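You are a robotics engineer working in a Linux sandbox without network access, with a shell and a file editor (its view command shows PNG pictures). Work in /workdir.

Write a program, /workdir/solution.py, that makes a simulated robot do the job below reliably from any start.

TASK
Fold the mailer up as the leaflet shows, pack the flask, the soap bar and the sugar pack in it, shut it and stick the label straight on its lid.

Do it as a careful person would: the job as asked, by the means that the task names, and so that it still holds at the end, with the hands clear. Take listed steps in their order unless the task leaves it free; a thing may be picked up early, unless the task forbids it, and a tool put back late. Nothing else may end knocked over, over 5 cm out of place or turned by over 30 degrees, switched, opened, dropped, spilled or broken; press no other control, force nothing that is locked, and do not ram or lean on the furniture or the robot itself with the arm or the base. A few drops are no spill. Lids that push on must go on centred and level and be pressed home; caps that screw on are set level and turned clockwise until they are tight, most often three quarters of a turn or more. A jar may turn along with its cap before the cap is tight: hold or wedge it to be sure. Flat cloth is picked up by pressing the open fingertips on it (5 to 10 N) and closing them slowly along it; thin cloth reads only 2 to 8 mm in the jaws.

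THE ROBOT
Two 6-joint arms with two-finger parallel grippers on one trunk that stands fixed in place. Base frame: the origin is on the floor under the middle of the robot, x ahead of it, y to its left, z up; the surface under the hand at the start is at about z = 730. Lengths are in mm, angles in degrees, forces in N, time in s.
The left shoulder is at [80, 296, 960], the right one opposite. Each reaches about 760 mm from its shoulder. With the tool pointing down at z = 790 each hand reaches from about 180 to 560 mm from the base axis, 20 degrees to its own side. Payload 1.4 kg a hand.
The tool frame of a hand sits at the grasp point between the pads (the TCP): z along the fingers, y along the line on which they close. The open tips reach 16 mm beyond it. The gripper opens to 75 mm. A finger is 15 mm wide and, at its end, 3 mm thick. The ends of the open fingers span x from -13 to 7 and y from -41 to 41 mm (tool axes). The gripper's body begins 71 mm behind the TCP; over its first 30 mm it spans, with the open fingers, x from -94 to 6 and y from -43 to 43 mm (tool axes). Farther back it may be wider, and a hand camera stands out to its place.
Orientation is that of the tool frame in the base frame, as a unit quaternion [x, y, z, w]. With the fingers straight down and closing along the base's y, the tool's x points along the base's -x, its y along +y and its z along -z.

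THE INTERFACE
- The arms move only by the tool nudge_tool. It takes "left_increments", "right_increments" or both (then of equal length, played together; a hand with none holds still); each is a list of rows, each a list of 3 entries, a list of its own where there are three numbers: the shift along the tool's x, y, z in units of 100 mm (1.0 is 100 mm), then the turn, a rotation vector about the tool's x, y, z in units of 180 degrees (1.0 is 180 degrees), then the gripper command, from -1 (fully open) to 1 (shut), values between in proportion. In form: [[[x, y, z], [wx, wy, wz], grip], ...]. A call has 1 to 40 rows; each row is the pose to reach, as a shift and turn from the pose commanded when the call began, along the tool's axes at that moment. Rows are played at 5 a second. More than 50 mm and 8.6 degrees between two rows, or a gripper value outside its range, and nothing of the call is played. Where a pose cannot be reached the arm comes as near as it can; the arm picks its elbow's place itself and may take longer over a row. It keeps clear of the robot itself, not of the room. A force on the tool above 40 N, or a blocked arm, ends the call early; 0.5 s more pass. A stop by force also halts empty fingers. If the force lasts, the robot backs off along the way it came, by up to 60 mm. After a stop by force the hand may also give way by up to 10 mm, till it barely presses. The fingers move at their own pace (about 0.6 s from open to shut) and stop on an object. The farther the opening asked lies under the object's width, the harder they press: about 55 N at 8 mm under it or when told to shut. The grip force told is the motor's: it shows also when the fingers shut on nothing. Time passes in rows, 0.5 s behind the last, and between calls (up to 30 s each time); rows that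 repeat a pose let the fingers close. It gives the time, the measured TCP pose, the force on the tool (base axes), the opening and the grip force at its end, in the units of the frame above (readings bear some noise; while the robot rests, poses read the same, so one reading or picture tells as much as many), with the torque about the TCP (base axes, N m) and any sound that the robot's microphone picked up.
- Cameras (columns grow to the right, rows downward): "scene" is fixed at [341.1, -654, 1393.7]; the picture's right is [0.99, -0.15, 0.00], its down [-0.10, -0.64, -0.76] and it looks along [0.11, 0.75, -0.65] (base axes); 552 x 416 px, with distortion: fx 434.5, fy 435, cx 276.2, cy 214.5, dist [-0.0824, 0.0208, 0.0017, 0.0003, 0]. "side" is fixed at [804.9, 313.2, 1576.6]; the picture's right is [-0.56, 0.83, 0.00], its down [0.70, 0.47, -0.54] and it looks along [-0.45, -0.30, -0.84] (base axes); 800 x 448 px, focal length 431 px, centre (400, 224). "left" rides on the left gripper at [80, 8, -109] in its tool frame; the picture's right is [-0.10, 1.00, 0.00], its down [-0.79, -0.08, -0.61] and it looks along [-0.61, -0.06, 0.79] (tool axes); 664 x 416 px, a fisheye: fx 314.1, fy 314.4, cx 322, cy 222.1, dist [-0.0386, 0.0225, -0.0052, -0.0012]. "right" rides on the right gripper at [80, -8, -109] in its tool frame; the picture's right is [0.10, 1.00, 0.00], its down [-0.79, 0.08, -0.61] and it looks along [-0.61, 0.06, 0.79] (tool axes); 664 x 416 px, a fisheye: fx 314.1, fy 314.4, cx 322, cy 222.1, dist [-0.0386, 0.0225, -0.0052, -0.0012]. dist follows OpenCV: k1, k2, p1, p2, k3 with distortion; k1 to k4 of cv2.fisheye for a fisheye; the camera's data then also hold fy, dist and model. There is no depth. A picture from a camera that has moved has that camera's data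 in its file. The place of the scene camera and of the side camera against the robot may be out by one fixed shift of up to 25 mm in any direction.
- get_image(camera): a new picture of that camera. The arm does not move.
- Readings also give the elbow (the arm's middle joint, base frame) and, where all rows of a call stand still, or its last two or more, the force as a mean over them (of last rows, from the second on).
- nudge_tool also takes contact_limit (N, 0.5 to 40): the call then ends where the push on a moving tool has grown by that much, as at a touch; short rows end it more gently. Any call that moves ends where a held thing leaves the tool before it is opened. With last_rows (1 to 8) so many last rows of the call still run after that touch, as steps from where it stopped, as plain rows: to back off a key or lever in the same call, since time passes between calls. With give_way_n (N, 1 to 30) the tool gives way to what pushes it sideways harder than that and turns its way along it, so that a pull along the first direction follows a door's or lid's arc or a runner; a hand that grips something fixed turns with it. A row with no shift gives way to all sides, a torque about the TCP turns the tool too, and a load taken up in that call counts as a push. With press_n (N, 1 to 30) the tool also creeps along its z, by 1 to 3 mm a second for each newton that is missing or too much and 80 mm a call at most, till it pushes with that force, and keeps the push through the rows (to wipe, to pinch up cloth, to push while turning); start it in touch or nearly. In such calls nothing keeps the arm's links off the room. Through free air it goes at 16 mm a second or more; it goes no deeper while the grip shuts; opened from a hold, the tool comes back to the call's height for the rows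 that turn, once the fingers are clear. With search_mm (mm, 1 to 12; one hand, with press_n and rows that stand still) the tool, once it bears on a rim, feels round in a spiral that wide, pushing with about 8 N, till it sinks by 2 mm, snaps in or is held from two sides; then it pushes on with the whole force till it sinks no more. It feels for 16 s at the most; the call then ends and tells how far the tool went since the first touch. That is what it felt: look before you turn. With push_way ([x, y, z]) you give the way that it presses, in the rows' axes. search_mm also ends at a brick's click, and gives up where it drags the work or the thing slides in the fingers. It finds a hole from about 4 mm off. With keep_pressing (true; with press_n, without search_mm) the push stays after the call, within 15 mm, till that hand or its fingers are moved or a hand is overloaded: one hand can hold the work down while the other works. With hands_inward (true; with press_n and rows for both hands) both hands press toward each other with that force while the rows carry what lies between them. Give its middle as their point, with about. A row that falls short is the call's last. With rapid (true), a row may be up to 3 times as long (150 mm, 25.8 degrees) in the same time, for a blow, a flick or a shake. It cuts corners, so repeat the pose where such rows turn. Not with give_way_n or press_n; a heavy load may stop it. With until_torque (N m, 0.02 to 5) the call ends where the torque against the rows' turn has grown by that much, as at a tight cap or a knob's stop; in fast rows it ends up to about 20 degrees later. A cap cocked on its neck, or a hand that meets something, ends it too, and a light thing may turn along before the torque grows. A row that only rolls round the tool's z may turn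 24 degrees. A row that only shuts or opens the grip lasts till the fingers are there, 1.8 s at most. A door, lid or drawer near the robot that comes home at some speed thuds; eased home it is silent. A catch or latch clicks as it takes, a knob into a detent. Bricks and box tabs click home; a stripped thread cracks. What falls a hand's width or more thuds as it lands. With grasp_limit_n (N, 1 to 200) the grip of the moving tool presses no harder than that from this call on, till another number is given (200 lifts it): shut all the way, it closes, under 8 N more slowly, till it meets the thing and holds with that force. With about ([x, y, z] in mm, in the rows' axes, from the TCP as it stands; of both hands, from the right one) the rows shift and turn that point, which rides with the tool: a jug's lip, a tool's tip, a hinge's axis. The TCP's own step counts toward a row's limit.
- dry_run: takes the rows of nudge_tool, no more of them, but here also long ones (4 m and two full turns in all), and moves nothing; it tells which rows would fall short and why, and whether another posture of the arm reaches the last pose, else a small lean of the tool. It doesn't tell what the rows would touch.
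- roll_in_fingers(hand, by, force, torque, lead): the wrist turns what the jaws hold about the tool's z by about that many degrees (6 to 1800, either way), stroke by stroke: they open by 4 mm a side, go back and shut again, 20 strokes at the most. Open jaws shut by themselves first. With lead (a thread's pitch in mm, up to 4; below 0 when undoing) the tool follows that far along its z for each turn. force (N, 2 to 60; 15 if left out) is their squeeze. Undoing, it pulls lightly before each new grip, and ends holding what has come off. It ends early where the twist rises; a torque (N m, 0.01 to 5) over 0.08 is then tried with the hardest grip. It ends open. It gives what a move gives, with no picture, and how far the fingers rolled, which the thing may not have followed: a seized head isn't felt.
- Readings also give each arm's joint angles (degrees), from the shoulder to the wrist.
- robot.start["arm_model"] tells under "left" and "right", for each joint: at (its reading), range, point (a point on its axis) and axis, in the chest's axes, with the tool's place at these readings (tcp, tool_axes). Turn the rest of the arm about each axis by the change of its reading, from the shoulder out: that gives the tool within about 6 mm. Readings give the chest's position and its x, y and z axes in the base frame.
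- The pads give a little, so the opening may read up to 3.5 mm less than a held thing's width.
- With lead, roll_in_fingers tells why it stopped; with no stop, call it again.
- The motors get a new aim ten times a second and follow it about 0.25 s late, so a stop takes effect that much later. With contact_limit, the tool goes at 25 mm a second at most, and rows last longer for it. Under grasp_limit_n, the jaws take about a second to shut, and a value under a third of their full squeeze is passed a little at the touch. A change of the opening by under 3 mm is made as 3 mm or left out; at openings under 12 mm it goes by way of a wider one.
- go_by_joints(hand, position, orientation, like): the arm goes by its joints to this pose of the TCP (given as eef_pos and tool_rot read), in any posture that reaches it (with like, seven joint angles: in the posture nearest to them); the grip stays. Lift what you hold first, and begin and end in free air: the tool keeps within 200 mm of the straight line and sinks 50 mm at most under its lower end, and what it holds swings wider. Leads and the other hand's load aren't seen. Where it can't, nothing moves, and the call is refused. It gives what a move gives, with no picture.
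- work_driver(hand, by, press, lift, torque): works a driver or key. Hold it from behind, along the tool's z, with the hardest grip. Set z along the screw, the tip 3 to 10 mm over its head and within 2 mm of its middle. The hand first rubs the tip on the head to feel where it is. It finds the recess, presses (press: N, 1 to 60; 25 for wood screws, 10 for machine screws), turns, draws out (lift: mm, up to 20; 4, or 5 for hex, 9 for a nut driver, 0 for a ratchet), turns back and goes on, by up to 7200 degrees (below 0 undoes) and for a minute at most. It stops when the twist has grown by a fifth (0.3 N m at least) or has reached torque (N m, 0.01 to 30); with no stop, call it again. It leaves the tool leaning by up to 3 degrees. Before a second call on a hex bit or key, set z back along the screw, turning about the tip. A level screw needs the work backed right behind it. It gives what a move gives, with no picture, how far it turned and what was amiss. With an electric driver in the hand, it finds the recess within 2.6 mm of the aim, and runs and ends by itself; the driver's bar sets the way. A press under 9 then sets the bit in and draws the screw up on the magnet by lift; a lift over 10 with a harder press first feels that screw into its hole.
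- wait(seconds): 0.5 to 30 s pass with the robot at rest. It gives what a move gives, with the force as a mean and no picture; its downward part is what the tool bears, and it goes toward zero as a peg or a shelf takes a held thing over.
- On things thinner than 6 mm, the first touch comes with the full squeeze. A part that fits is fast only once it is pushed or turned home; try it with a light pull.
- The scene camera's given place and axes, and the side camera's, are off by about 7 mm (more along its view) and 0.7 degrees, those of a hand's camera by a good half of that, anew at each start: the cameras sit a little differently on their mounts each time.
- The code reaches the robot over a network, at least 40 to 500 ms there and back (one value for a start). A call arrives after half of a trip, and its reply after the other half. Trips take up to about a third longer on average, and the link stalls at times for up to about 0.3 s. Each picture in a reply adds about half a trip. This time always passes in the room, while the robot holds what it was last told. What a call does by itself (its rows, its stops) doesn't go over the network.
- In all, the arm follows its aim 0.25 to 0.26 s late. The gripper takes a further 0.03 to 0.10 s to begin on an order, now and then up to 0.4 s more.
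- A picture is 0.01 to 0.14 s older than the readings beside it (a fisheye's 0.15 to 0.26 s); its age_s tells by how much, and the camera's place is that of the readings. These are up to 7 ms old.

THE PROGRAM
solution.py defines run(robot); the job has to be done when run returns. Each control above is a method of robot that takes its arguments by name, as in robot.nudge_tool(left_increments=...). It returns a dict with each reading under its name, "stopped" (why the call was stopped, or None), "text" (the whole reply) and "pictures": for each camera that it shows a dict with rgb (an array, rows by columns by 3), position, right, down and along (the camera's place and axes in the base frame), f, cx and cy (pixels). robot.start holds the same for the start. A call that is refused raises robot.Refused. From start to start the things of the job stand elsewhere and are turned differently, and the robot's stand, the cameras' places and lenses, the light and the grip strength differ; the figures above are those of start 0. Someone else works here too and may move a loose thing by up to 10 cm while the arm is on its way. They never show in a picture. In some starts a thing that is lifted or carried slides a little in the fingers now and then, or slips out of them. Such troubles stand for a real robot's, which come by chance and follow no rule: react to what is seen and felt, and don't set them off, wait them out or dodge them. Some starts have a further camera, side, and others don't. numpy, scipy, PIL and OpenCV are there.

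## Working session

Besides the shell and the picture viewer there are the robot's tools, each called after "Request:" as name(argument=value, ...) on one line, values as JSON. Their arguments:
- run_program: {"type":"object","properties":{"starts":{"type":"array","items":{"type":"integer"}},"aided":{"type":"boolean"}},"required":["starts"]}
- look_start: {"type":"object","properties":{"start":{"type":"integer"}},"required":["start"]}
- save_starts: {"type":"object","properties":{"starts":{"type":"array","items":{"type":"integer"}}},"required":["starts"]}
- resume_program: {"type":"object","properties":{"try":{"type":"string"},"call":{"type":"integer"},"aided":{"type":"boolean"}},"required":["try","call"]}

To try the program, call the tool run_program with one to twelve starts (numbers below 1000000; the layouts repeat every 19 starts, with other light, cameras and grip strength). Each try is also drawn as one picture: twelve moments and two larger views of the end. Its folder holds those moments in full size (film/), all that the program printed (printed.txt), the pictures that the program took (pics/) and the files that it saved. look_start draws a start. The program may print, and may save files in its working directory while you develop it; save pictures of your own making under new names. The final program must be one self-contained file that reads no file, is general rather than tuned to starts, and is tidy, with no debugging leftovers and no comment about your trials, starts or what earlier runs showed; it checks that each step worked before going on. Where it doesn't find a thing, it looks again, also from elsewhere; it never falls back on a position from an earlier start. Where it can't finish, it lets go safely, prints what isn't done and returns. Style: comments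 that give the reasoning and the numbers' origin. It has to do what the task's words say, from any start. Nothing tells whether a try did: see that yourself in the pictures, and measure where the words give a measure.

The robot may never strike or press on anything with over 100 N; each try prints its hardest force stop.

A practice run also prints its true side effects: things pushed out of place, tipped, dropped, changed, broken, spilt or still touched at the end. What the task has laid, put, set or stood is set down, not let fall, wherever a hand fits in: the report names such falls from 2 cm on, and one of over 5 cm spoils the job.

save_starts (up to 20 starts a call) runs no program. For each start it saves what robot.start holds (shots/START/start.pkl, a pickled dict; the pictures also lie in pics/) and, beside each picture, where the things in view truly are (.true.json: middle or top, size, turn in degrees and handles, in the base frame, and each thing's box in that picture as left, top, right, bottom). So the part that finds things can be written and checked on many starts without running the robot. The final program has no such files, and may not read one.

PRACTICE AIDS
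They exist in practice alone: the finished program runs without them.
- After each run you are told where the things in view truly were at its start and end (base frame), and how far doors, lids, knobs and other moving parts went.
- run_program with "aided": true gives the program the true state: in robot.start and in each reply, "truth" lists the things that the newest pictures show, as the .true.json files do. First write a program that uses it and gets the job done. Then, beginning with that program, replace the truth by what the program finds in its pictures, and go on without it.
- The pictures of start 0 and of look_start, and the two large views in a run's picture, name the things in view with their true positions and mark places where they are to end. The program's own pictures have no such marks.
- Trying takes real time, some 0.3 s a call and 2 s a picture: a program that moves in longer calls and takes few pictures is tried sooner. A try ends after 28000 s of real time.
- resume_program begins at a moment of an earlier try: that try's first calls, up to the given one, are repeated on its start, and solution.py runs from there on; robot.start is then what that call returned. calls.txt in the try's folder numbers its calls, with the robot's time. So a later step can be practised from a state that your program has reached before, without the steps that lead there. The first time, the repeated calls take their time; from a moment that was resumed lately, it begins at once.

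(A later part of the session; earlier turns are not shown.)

```bash
cd /workdir; export OMP_NUM_THREADS=1; sed -i 's/if 5<cmd<10 and 8<w<11 and ang.get(h+. outer.,0)>85:/if 5<cmd<10 and 8<w<11:/; s/ang\[h+. top.\]:.0f/ang.get(h+" top",0):.0f/' /tmp/g.py; ls -d runs/08[2-4]*| tr '\n' ' '; for r in 82 83; do python3 /tmp/g.py $r | cut -c1-110 | head -24; done
```

```text
runs/082_start0 runs/082_start11 runs/082_start13 runs/082_start2 runs/082_start20 runs/082_start25 runs/082_start26 runs/082_start29 runs/082_start33 runs/082_start35 runs/082_start36 runs/082_start5 runs/083_start4 runs/084_start13 runs/084_start4 82:0 
  c9.6 w47.8>10.2: g0 F14 6 | 
  c7.5 w8.2>9.2: g11 F-0 58 | g9 F3 60 | g10 F11 63 | g11 F13 68 | g11 F14 72 | g12 F7 72 | g21 F0 75 | 
  c7.5 w9.0>8.8: g21 F-4 74 | g21 F0 74 | g20 F6 75 | g21 F12 75 | g21 F16 75 | g21 F8 75 | 
  c7.5 w8.5>9.2: g9 F-5 70 | g9 F-1 70 | g9 F8 70 | g10 F11 75 |
82:2 
  c9.3 w48.6>8.3: g0 F14 10 |
82:5 
  c9.6 w36.8>8.4: g0 F15 10 | 
  c9.3 w48.8>10.4: g0 F13 10 | 
  c7.5 w8.4>9.0: g16 F2 56 | g14 F9 60 | g14 F8 60 | g15 F16 65 | 
  c5.5 w>8.6: g38 F2 70 | 
  c7.5 w8.6>8.6: g37 F-1 68 | g37 F7 68 | g37 F9 68 | g37 F15 68 |
82:11 
  c9.6 w47.1>9.3: g0 F15 9 |
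82:13 
  c7.5 w8.4>9.8: g14 F1 54 | g11 F4 57 | g9 F7 61 | g9 F9 64 | g11 F15 76 | g10 F4 78 | g25 F0 78 | 
  c7.5 w9.0>9.0: g25 F-2 78 | g25 F2 78 | g26 F8 78 | g24 F14 78 | g25 F19 78 | g25 F8 78 | 
  c7.5 w8.4>9.0: g9 F-5 69 | g9 F1 69 | g10 F7 70 | g10 F12 80 | g11 F16 80 | g10 F3 80 |
82:20 
  c8.0 w47.9>8.4: g19 F12 -0 | 
  c9.6 w48.3>8.8: g0 F14 10 | 
  c9.6 w47.7>10.5: g0 F16 9 | 
  c7.5 w8.4>8.4: g32 F-5 59 | g32 F0 59 | g32 F9 59 | g33 F15 60 | g33 F20 60 | g33 F10 60 | g34 F-0 66 | 
```

```bash
cd /workdir; export OMP_NUM_THREADS=1; cat > /tmp/t.py <<'E'
import sys,re; sys.path.insert(0,'/workdir/tools')
from fast import *
def f(run):
    R=Run(run); out=[]; last=-9
    for n in sorted(R.S):
        ang,ex,r,nm,kw=R.S[n]
        if nm!='nudge_tool' or 'out of reach' not in r['text']: continue
        first=n-last>3; last=n
        if not first: continue
        h=R.hand(n); a=R.b.arms[h]; o=R.b.arms[other(h)]; T0=a.read_pose(ex[h]['told']); t=[l for l in r['text'].split('\n') if 'out of reach' in l][0]; k=int(re.search(r'row (\d+)',t)[1])-1
        row=kw[h+'_increments'][k]; q=a.inverse(T0@twist([*np.multiply(row[0],100),*np.multiply(row[1],180)])); B=balls(a,q,(1-row[2])*37.5); pl=np.maximum(B[:,0]-164,B[:,2]-900)-B[:,3]
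        if pl.min()<-2 and row[2]>0.9: continue
        out.append(f"{run} {n} {h[0]} {t[t.index('(row'):][:95]} of {len(kw[h+'_increments'])} plat {pl.min():.0f} {B[pl.argmin()].round()} guard {distance(B,balls(o,ex[o.hand]['told'],10))-35:.0f} {q.round()}")
    return '\n'.join(out[:4])
each(f,86)
E
python3 /tmp/t.py; ls -l --time-style=full-iso runs/086_start{2,23,31}/{log.txt,solution.py} | cut -c30-
```

```text
86:9 273 l (row 4: the arm would meet the robot's body; short by 3.0 mm and 0.0 degrees) of 6 plat 1 [181. -25. 841.  16.] guard 25 [59. 60. 77. 45. 89. 33.]
86:15 960 r (row 14: the arm would meet the robot's body; short by 1.0 mm and 3.0 degrees) of 17 plat 2 [ 166. -396.  884.    0.] guard 25 [-47.  25. 133.  57.  53.  -4.]
86:20 677 l (row 12: the arm would meet the robot's body; short by 5.0 mm and 1.0 degrees) of 15 plat 46 [210. 279. 936.   0.] guard 25 [ 20. -22. 145.  42.  97.  21.]
86:23 484 r (row 12: the arm would meet the robot's body; short by 7.0 mm and 3.0 degrees) of 14 plat -10 [ 170. -364.  804.   16.] guard 25 [-39.  29. 145.  -2.  29. -14.]
86:23 703 r (row 4: the arm would meet the robot's body; short by 8.0 mm and 1.0 degrees) of 7 plat -9 [ 171. -373.  817.   16.] guard 25 [-41.  27. 142.   5.  28. -16.]
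86:23 1000 r (row 3: the arm would meet the robot's body; short by 8.0 mm and 1.0 degrees) of 6 plat -9 [ 171. -371.  816.   16.] guard 25 [-41.  27. 143.   3.  28. -16.]
86:23 1239 r (row 4: the arm would meet the robot's body; short by 11.0 mm and 2.0 degrees) of 7 plat -12 [ 168. -371.  816.   16.] guard 25 [-42.  27. 143.   4.  28. -16.]
86:37 200 l (row 4: the arm would meet the robot's body; short by 11.0 mm and 3.0 degrees) of 11 plat -7 [173. 319. 810.  16.] guard 25 [ 10.  21. 157. -20. 101.  -9.]
86:37 216 l (row 4: the arm would meet the robot's body; short by 7.0 mm and 4.0 degrees) of 11 plat -6 [174. 318. 811.  16.] guard 25 [ 11.  20. 157. -20. 103.  -9.]
86:37 305 l (row 1: the arm would meet the robot's body; short by 15.0 mm and 2.0 degrees) of 10 plat -8 [156.  33. 767.   0.] guard 25 [  58.   37.  132.   -4.   75. -108.]
86:37 330 l (row 3: the arm would meet the robot's body; short by 3.0 mm and 0.0 degrees) of 10 plat -4 [160.  35. 772.   0.] guard 25 [  57.   35.  133.   -4.   75. -110.]
03 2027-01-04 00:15:39.369047549 +0000 runs/086_start2/log.txt
69 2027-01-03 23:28:13.818447427 +0000 runs/086_start2/solution.py
94 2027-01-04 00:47:49.529135923 +0000 runs/086_start23/log.txt
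69 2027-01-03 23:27:50.387472294 +0000 runs/086_start23/solution.py
55 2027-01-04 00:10:10.217314048 +0000 runs/086_start31/log.txt
69 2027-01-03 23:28:15.588549542 +0000 runs/086_start31/solution.py
```

```bash
cd /workdir && wc -l src/*.py exp/*.py && cat src/bot.py
```

```text
   122 src/arm.py
   102 src/base.py
   330 src/bot.py
    67 src/cam.py
    70 src/dev.py
   123 src/find.py
   554 src/fold.py
   327 src/job.py
   119 src/model.py
   376 src/pack.py
   118 src/shape.py
   250 src/track.py
     3 exp/all.py
    14 exp/c1.py
    63 exp/common.py
    61 exp/e1.py
    26 exp/e2.py
    28 exp/e3.py
    11 exp/e4.py
    10 exp/f1.py
     6 exp/f2.py
     5 exp/f3.py
     7 exp/f4.py
    13 exp/f5.py
    13 exp/f6.py
    11 exp/f7.py
    15 exp/f8.py
   429 exp/fold_v8.py
    16 exp/g1.py
    25 exp/g2.py
    26 exp/g3.py
    12 exp/h1.py
    18 exp/h2.py
     4 exp/h3.py
    13 exp/h4.py
     8 exp/h5.py
    15 exp/l1.py
    14 exp/l2.py
    13 exp/lab.py
    18 exp/p1.py
    38 exp/p10.py
    20 exp/p11.py
    26 exp/p12.py
    25 exp/p13.py
    35 exp/p14.py
    19 exp/p15.py
     5 exp/p16.py
    19 exp/p17.py
     6 exp/p2.py
    10 exp/p3.py
    25 exp/p4.py
    31 exp/p5.py
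    41 exp/p6.py
    22 exp/p7.py
    28 exp/p8.py
    27 exp/p9.py
    18 exp/reach.py
  3850 total


# ---------------------------------------------------------------- moving

UP = np.array([0, 0, 1.0])
PRESS = -12.5 * UP      # N; with the card's friction of 0.35 it holds the blank against the creases' 3 N
LEVERS = (8, 8, 7, 5, 4, 2.5)       # about how far the hand moves (mm) for a degree of each joint


class Stopped(Failure):
    """The robot ended a move early."""


def other(hand):
    return HANDS[hand == 'left']


def span(a, b):
    """About how far the hand moves between two sets of joint angles."""
    return np.abs((b - a) * LEVERS).max()


def route(arm, start, end, free):
    """Stops in joint space with free legs between them: straight, or over the top, or else
    where two trees of random steps meet that grow from both ends."""
    def moved(q, shift, turn=(0, 0, 0)):
        return arm.solve(pose(shift) @ arm.true_pose(q, 0) @ twist([0, 0, 0, *turn]))

    over = [[moved(q, by * UP) for q in ends] for by in (40, 90, 150) for ends in ([start], [end], [start, end])]
    for ways in [[]] + over:
        stops = [start, *ways, end]
        if all(arm.leeway(q) > 0 for q in ways) and all(map(free, stops, stops[1:])):
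            return stops
    chance, trees = np.random.default_rng(0), ([[start]], [[end]])
    for k in range(1200):
        mine, theirs = trees[k % 2], trees[1 - k % 2]
        path = mine[chance.integers(len(mine))]
        q = moved(path[-1], chance.normal(25 * UP, 50), chance.normal(0, 12, 3))
        if arm.leeway(q) > 0 and free(path[-1], q):
            mine.append(path + [q])
            rest = min(theirs, key=lambda one: span(one[-1], q))
            if free(q, rest[-1]):
                return (mine[-1] + rest[::-1])[::-1 if k % 2 else 1]
    raise Failure(f'the {arm.hand} hand finds no free way')


class Bot:
    """Moves the hands along true poses, making up for the arms' errors, softness and friction."""
    to_beat = -np.inf       # while options are compared, a rating under this need not be worked out in full

    def __init__(self, robot):
        self.robot = robot
        self.arms = {hand: Arm(robot.start, hand) for hand in HANDS}
        self.tracker = Tracker(self.arms)
        self.things = {}            # name: Block
        self.gains = {}             # each camera's white balance
        self.clicks = 0             # heard so far; each of the four tabs clicks home
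        self.read(robot.start)

    def read(self, reply):
        self.reply = reply
        self.clicks += str(reply.get('heard')).count('click')
        for arm in self.arms.values():
            arm.take_reading(reply)

    def check(self, condition, trouble):
        if not condition:
            raise Failure(trouble)

    def anchor(self, hand):
        """Rows count from the robot's last command, which is not known at the start or after a stop.
        A move by the joints, to where the hand already is, sets it."""
        arm = self.arms[hand]
        T = arm.read_pose(arm.goal)
        self.robot.go_by_joints(hand=hand, position=T[:3, 3].tolist(), like=np.insert(arm.goal, 2, 0).tolist(),
                                orientation=Rotation.from_matrix(T[:3, :3]).as_quat().tolist())
        arm.told, arm.adrift = arm.goal, False
        self.read(self.robot.wait(seconds=0.5))

    def picture(self, name, data=None):
        picture = Picture(name, data or self.robot.get_image(camera=name)['pictures'][name])
        if name in HANDS:
            picture.q, picture.way = self.arms[name].q, self.arms[name].way
        picture.T = self.tracker.camera(picture)[0]
        picture.colour = picture.rgb * self.gains.get(name, np.float32(1))
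        picture.covered = np.zeros(picture.rgb.shape[:2], np.uint8)
        for arm in self.arms.values():
            draw_arm(picture.covered, picture, arm)
        return picture

    def glance(self, *names, moved=0, changed=None, spread=8, otherwise=None):
        """Take pictures and bring the mailer's state up to date. Returns how many edge points fit.
        Changed gives the angles at which creases should now stand, otherwise those at which a failure would leave them."""
        pictures = [self.picture(name) for name in names]
        self.tracker.loosen(moved, changed or {}, spread)
        return self.tracker.update(pictures, changed or (), otherwise)

    def look(self, *names, moved=2, **creases):
        """As glance; where the mailer is not as expected, all cameras search for it."""
        self.check(self.glance(*names, moved=moved, **creases) or self.glance('scene', *HANDS, moved=20, **creases),
                   'the mailer cannot be made out')

    def send(self, hand, table, **options):
        """Play rows of commanded joint angles and opening, split where they pass the robot's 50 mm and 8.6 degrees."""
        arm = self.arms[hand]
        table = np.vstack([[*arm.told, arm.opening], table])
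        poses = [arm.read_pose(row[:6]) for row in table]
        parts = [int(np.divide(gap(A, B), (45, 7.5)).max()) + 1 for A, B in zip(poses, poses[1:])]
        at = np.concatenate([i + np.arange(1, n + 1) / n for i, n in enumerate(parts)])
        table = np.array([np.interp([0, *at], np.arange(len(table)), column) for column in table.T]).T
        poses = [arm.read_pose(row[:6]) for row in table[:41]]
        steps = [untwist(inv(poses[0]) @ T) for T in poses]
        rows = [[(step[:3] / 100).tolist(), (step[3:] / 180).tolist(), 1 - row[6] / 37.5] for step, row in zip(steps, table)][1:]
        self.read(self.robot.nudge_tool(**{hand + '_increments': rows}, **options))
        stopped = self.reply['stopped'] or ''
        short = re.search(r'out of reach.*?row (\d+).*?short by ([\d.]+) mm', self.reply['text'])
        number = re.search(r'row (\d+)', stopped) or short
        done = int(number[1]) if number else len(rows)
        arm.told, arm.opening = table[done, :6], float(table[done, 6])
        if stopped:
            idle = self.arms[other(hand)]
            kept = [*idle.told, idle.opening]
            for one in (arm, idle):
                one.told, one.adrift = one.q, True      # the robot now holds the poses that it has got to
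            # Card that slides along the pads also counts as a thing that has left the tool.
            if len(arm.load) or 'left the tool' not in stopped:
                arm.goal, arm.push, idle.push = arm.q, np.zeros(6), np.zeros(6)
                raise Stopped(f'the {hand} hand was {stopped.split(";")[0]}')
            if idle.push.any():
                self.send(idle.hand, [kept])
            done -= 1
        elif short:
            # The robot has kept its command off its own body. That may cut a corner or weaken a push; more is a failure.
            share = min(float(short[2]) / (gap(*poses[done - 1:done + 1])[0] + 0.1), 1)
            arm.told, arm.adrift = arm.told + share * (table[done - 1, :6] - arm.told), True
            if float(short[2]) > (70 if arm.push.any() else 35):
                arm.goal, arm.push = arm.q, np.zeros(6)
                raise Stopped(f'the {hand} hand would meet the robot itself')
        if done + 1 < len(table):
            self.send(hand, table[done + 1:], **options)

    def follow(self, hand, joints, openings, push=None, point=TIP, hold=2, **options):
        """Run through these joint angles, each command ahead by the joint's friction lag. The joints are
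        springs, so a push (N, at this point of the tool) is made by commanding them further still."""
        arm = self.arms[hand]
        commands, reached = [], arm.q
        for k, q in enumerate(joints):
            way = np.clip((q - reached) / 0.15, -1, 1)
            reached = np.where(np.abs(way) == 1, q, reached)
            share = min((k + 1) / min(len(joints), 4), 1)
            wanted = np.zeros(6) if push is None else arm.give(q, np.asarray(push, float), point)
            command = q + way * np.where(way > 0, arm.lag[1], arm.lag[0]) + (1 - share) * arm.push + share * wanted
            commands.append(np.clip(command, arm.range[:, 0] + 0.5, arm.range[:, 1] - 0.5))
        arm.goal, arm.push = joints[-1], wanted
        table = np.c_[commands, np.clip(openings, 0, 75)]
        self.send(hand, np.vstack([table] + [table[-1:]] * hold), **options)

    def here(self, hand):
        return self.arms[hand].true_pose(self.arms[hand].goal, 0)

    def go(self, hand, *path, opening=None, speed=20, **options):
        """Lead the hand through these poses in straight lines; speed is in mm per row (5 rows a second).
        The opening is one value, set at once, or a list with a value for each pose."""
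        arm = self.arms[hand]
        path = [self.here(hand), *path]
        opening = arm.opening if opening is None else opening
        stops = [opening] * len(path) if np.isscalar(opening) else [arm.opening, *opening]
        joints, openings = [], []
        for A, B, a, b in zip(path, path[1:], stops, stops[1:]):
            length, angle = gap(A, B)
            count = int(max(length / speed, abs(b - a) / speed, angle / min(5, speed / 2))) + 1
            if len(path) == 2 and (arm.push.any() or options.get('push') is not None):
                count = max(count, 4)
            for t in np.arange(1, count + 1) / count:
                joints.append(arm.solve(between(A, B, t)))
                openings.append(a + t * (b - a))
        worst = min(joints, key=arm.leeway)
        if arm.leeway(worst) < -2:
            raise Failure(f'the {hand} hand cannot reach that far (joints {worst.round()})')
        self.follow(hand, joints, openings, **options)

    def creep(self, hand, T, back):
        """Come to a pose in two equal legs from `back` away; the first shows how far each joint trails here."""
        arm = self.arms[hand]
        self.go(hand, pose(back) @ T, hold=0)
        before = arm.goal
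        self.go(hand, pose(np.divide(back, 2)) @ T, speed=6)
        for j in np.flatnonzero(np.abs(arm.goal - before) > 0.4):
            forward = arm.goal[j] > before[j]
            arm.lag[int(forward), j] = np.clip((arm.told[j] - arm.q[j]) * (1 if forward else -1), 0.2, 2)
        self.go(hand, T, speed=6)

    # ------------------------------------------------------------ keeping clear

    def posture(self, hand, T=None, opening=None, tip=None):
        """An arm's balls, as commanded and as they truly are: now, or with its hand at T and, if a tip
        is given, pressing down with it."""
        arm = self.arms[hand]
        if T is None:
            return balls(arm, arm.told, arm.opening), placed(arm, arm.goal, arm.opening)[1]
        q = arm.solve(T, 0)
        read, true = placed(arm, q, opening, T)
        return read if tip is None else balls(arm, q + arm.give(q, PRESS, tip), opening), true

    def spare(self, body, beside=None, card=None, touching=False, but=()):
        """The room (mm) that an arm has beyond what it needs: from the robot's stand, the table, the things
        on it, the other arm (beside) and the card (a k-d tree). Touching lets the fingers off the last and the table."""
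        read, true = body
        free = true[2 * len(ROUGH_FINGER):] if touching else true
        room = [np.maximum(read[:, 0] - PLATFORM[0], read[:, 2] - PLATFORM[1]) - read[:, 3], free[:, 2] - free[:, 3] - TABLE - 8]
        room += [thing.distance(true[:, :3]) - true[:, 3] - 8 for name, thing in self.things.items() if name not in but]
        if beside is not None:
            room += [distance(read, beside[0]) - GUARD, distance(true, beside[1]) - 15]
        if card is not None:
            room.append(card.query(free[:, :3], distance_upper_bound=120)[0] - free[:, 3] - (4 if touching else 12))
        return min(np.min(r) for r in room)

    def card(self, angles=None, M=None):
        return cKDTree(card_points(self.tracker.M if M is None else M, {**self.tracker.angles, **(angles or {})}))

    def clearance(self, M):
        """How far the card would be from feeder and leaflet, with the mailer at this pose."""
        points = card_points(M, self.tracker.angles)
        return min([np.inf] + [thing.distance(points).min() for name, thing in self.things.items() if name not in ITEMS])

    def rate(self, hand, keys, beside=None, cards=None, but=()):
        """How well a hand fits these poses and openings: 1 with room to spare, below 0 not at all."""
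        arm = self.arms[hand]
        worst = min(1, *[(arm.leeway(arm.solve(key[0], 0)) - 1.5) / 10 for key in keys])
        for key, card in zip(keys, cards or [None] * len(keys)):
            if worst > self.to_beat:
                worst = min(worst, self.spare(self.posture(hand, *key), beside, card, True, but) / 15)
        return worst

    def best(self, options, rating):
        """The first option that rates well, or else the best one; and its rating."""
        outer, best, highest = self.to_beat, options[0], -np.inf
        for option in options:
            self.to_beat = highest
            score = rating(*option)
            if score > highest:
                best, highest = option, score
            if highest > 0.7:
                break
        self.to_beat = outer
        return best, highest

    def choose(self, options, rating, what, least=-0.3):
        option, score = self.best(options, rating)
        self.check(score > least, f'no hand can get at {what}')
        return option

    def travel(self, hand, T, opening=None, speed=30):
        """Go to T through free air, by the joints, round whatever is in the way."""
        arm = self.arms[hand]
        if arm.adrift:
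            self.anchor(hand)
        opening = arm.opening if opening is None else opening
        start, end = arm.goal, arm.solve(T)
        if arm.leeway(end) < -2:
            raise Failure(f'the {hand} hand cannot reach that far (joints {end.round()})')
        beside, card, wide = self.posture(other(hand)), self.card(), max(opening, arm.opening)

        def spare(q):
            return self.spare(placed(arm, q, wide), beside, card)

        def steps(a, b, size):
            return np.linspace(a, b, int(span(a, b) / size) + 2)[1:]

        def free(a, b):
            # Where the hand starts or ends close to something, the way must lead straight off it.
            return all(spare(q) > min(0, *[room + 0.2 * span(q, at) for at, room in ends]) - 2 for q in steps(a, b, 15))

        ends = [(q, spare(q)) for q in (start, end)]
        stops = route(arm, start, end, free)
        joints = np.vstack([steps(a, b, speed) for a, b in zip(stops, stops[1:])])
        self.follow(hand, list(joints), [opening] * len(joints))

    def approach(self, hand, place, opening=None):
        """Travel to the pose that place() gives and have a look; once more if the mailer has moved meanwhile."""
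        for _ in range(3):
            T = place()
            self.travel(hand, T, opening)
            self.look(hand)
            if gap(T, place())[0] < 15:
                return
        raise Failure('the mailer does not keep still')

    def park(self, hand):
        T = pose([310, 380 if hand == 'left' else -380, 970], DOWN)
        if gap(T, self.arms[hand].true_pose())[0] > 30:
            self.travel(hand, T)

    # ------------------------------------------------------------ getting one's bearings

    # Poses of the left hand (the right one's mirror them) from which it looks at the blank: x, y from the blank,
    # height, and bearing, pitch and lean. They work each joint through the range in which it is used later.
    VIEWS = ((330, 60, 210, 180, 0, 0), (450, 220, 150, 90, 25, 0), (330, 130, 140, 180, 10, 40), (340, 60, 130, 100, 25, 30),
             (400, 40, 130, 220, -10, 0), (330, 90, 130, 180, 20, -20), (420, 200, 140, 80, 0, -20))

    def find_mailer(self):
        """Find the blank, and measure each arm's errors on it."""
        for hand in HANDS:
            self.park(hand)
        score, M = max((find_blank(self.picture(name)) for name in ('scene', *HANDS)), key=lambda found: found[0])
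        if score < 0.3:
            raise Failure('the flat mailer is not to be seen')
        self.tracker.put(M)
        self.first_look('scene')
        for hand, s in zip(HANDS, (1, -1)):
            good = 0
            for x, y, z, bearing, pitch, lean in self.VIEWS:
                T = pose([x, s * (y + np.clip(s * self.tracker.M[1, 3], 0, 120)), TABLE + z], upright(s * bearing, pitch, s * lean))
                if self.rate(hand, [(T, 75)]) > 0:
                    self.travel(hand, T, 75)
                    good += bool(self.glance(hand) if good > 2 else self.first_look(hand))
            if good < 3:
                raise Failure(f'the {hand} camera does not make out the mailer')
            self.park(hand)

    def first_look(self, name):
        """A look from a camera whose place is so uncertain that the blank has to be searched for."""
        picture = self.picture(name)
        score, M = find_blank(picture)
        off = gap(M, self.tracker.M) if score else (np.inf, 0)
        if off[0] < 120 and off[1] < 15:
            picture.T = self.tracker.M @ inv(M) @ picture.T
            self.gains[name] = white_balance(picture, card_points(self.tracker.M, {}))
            picture.colour = picture.rgb * self.gains[name]
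        return self.tracker.observe(picture)
```

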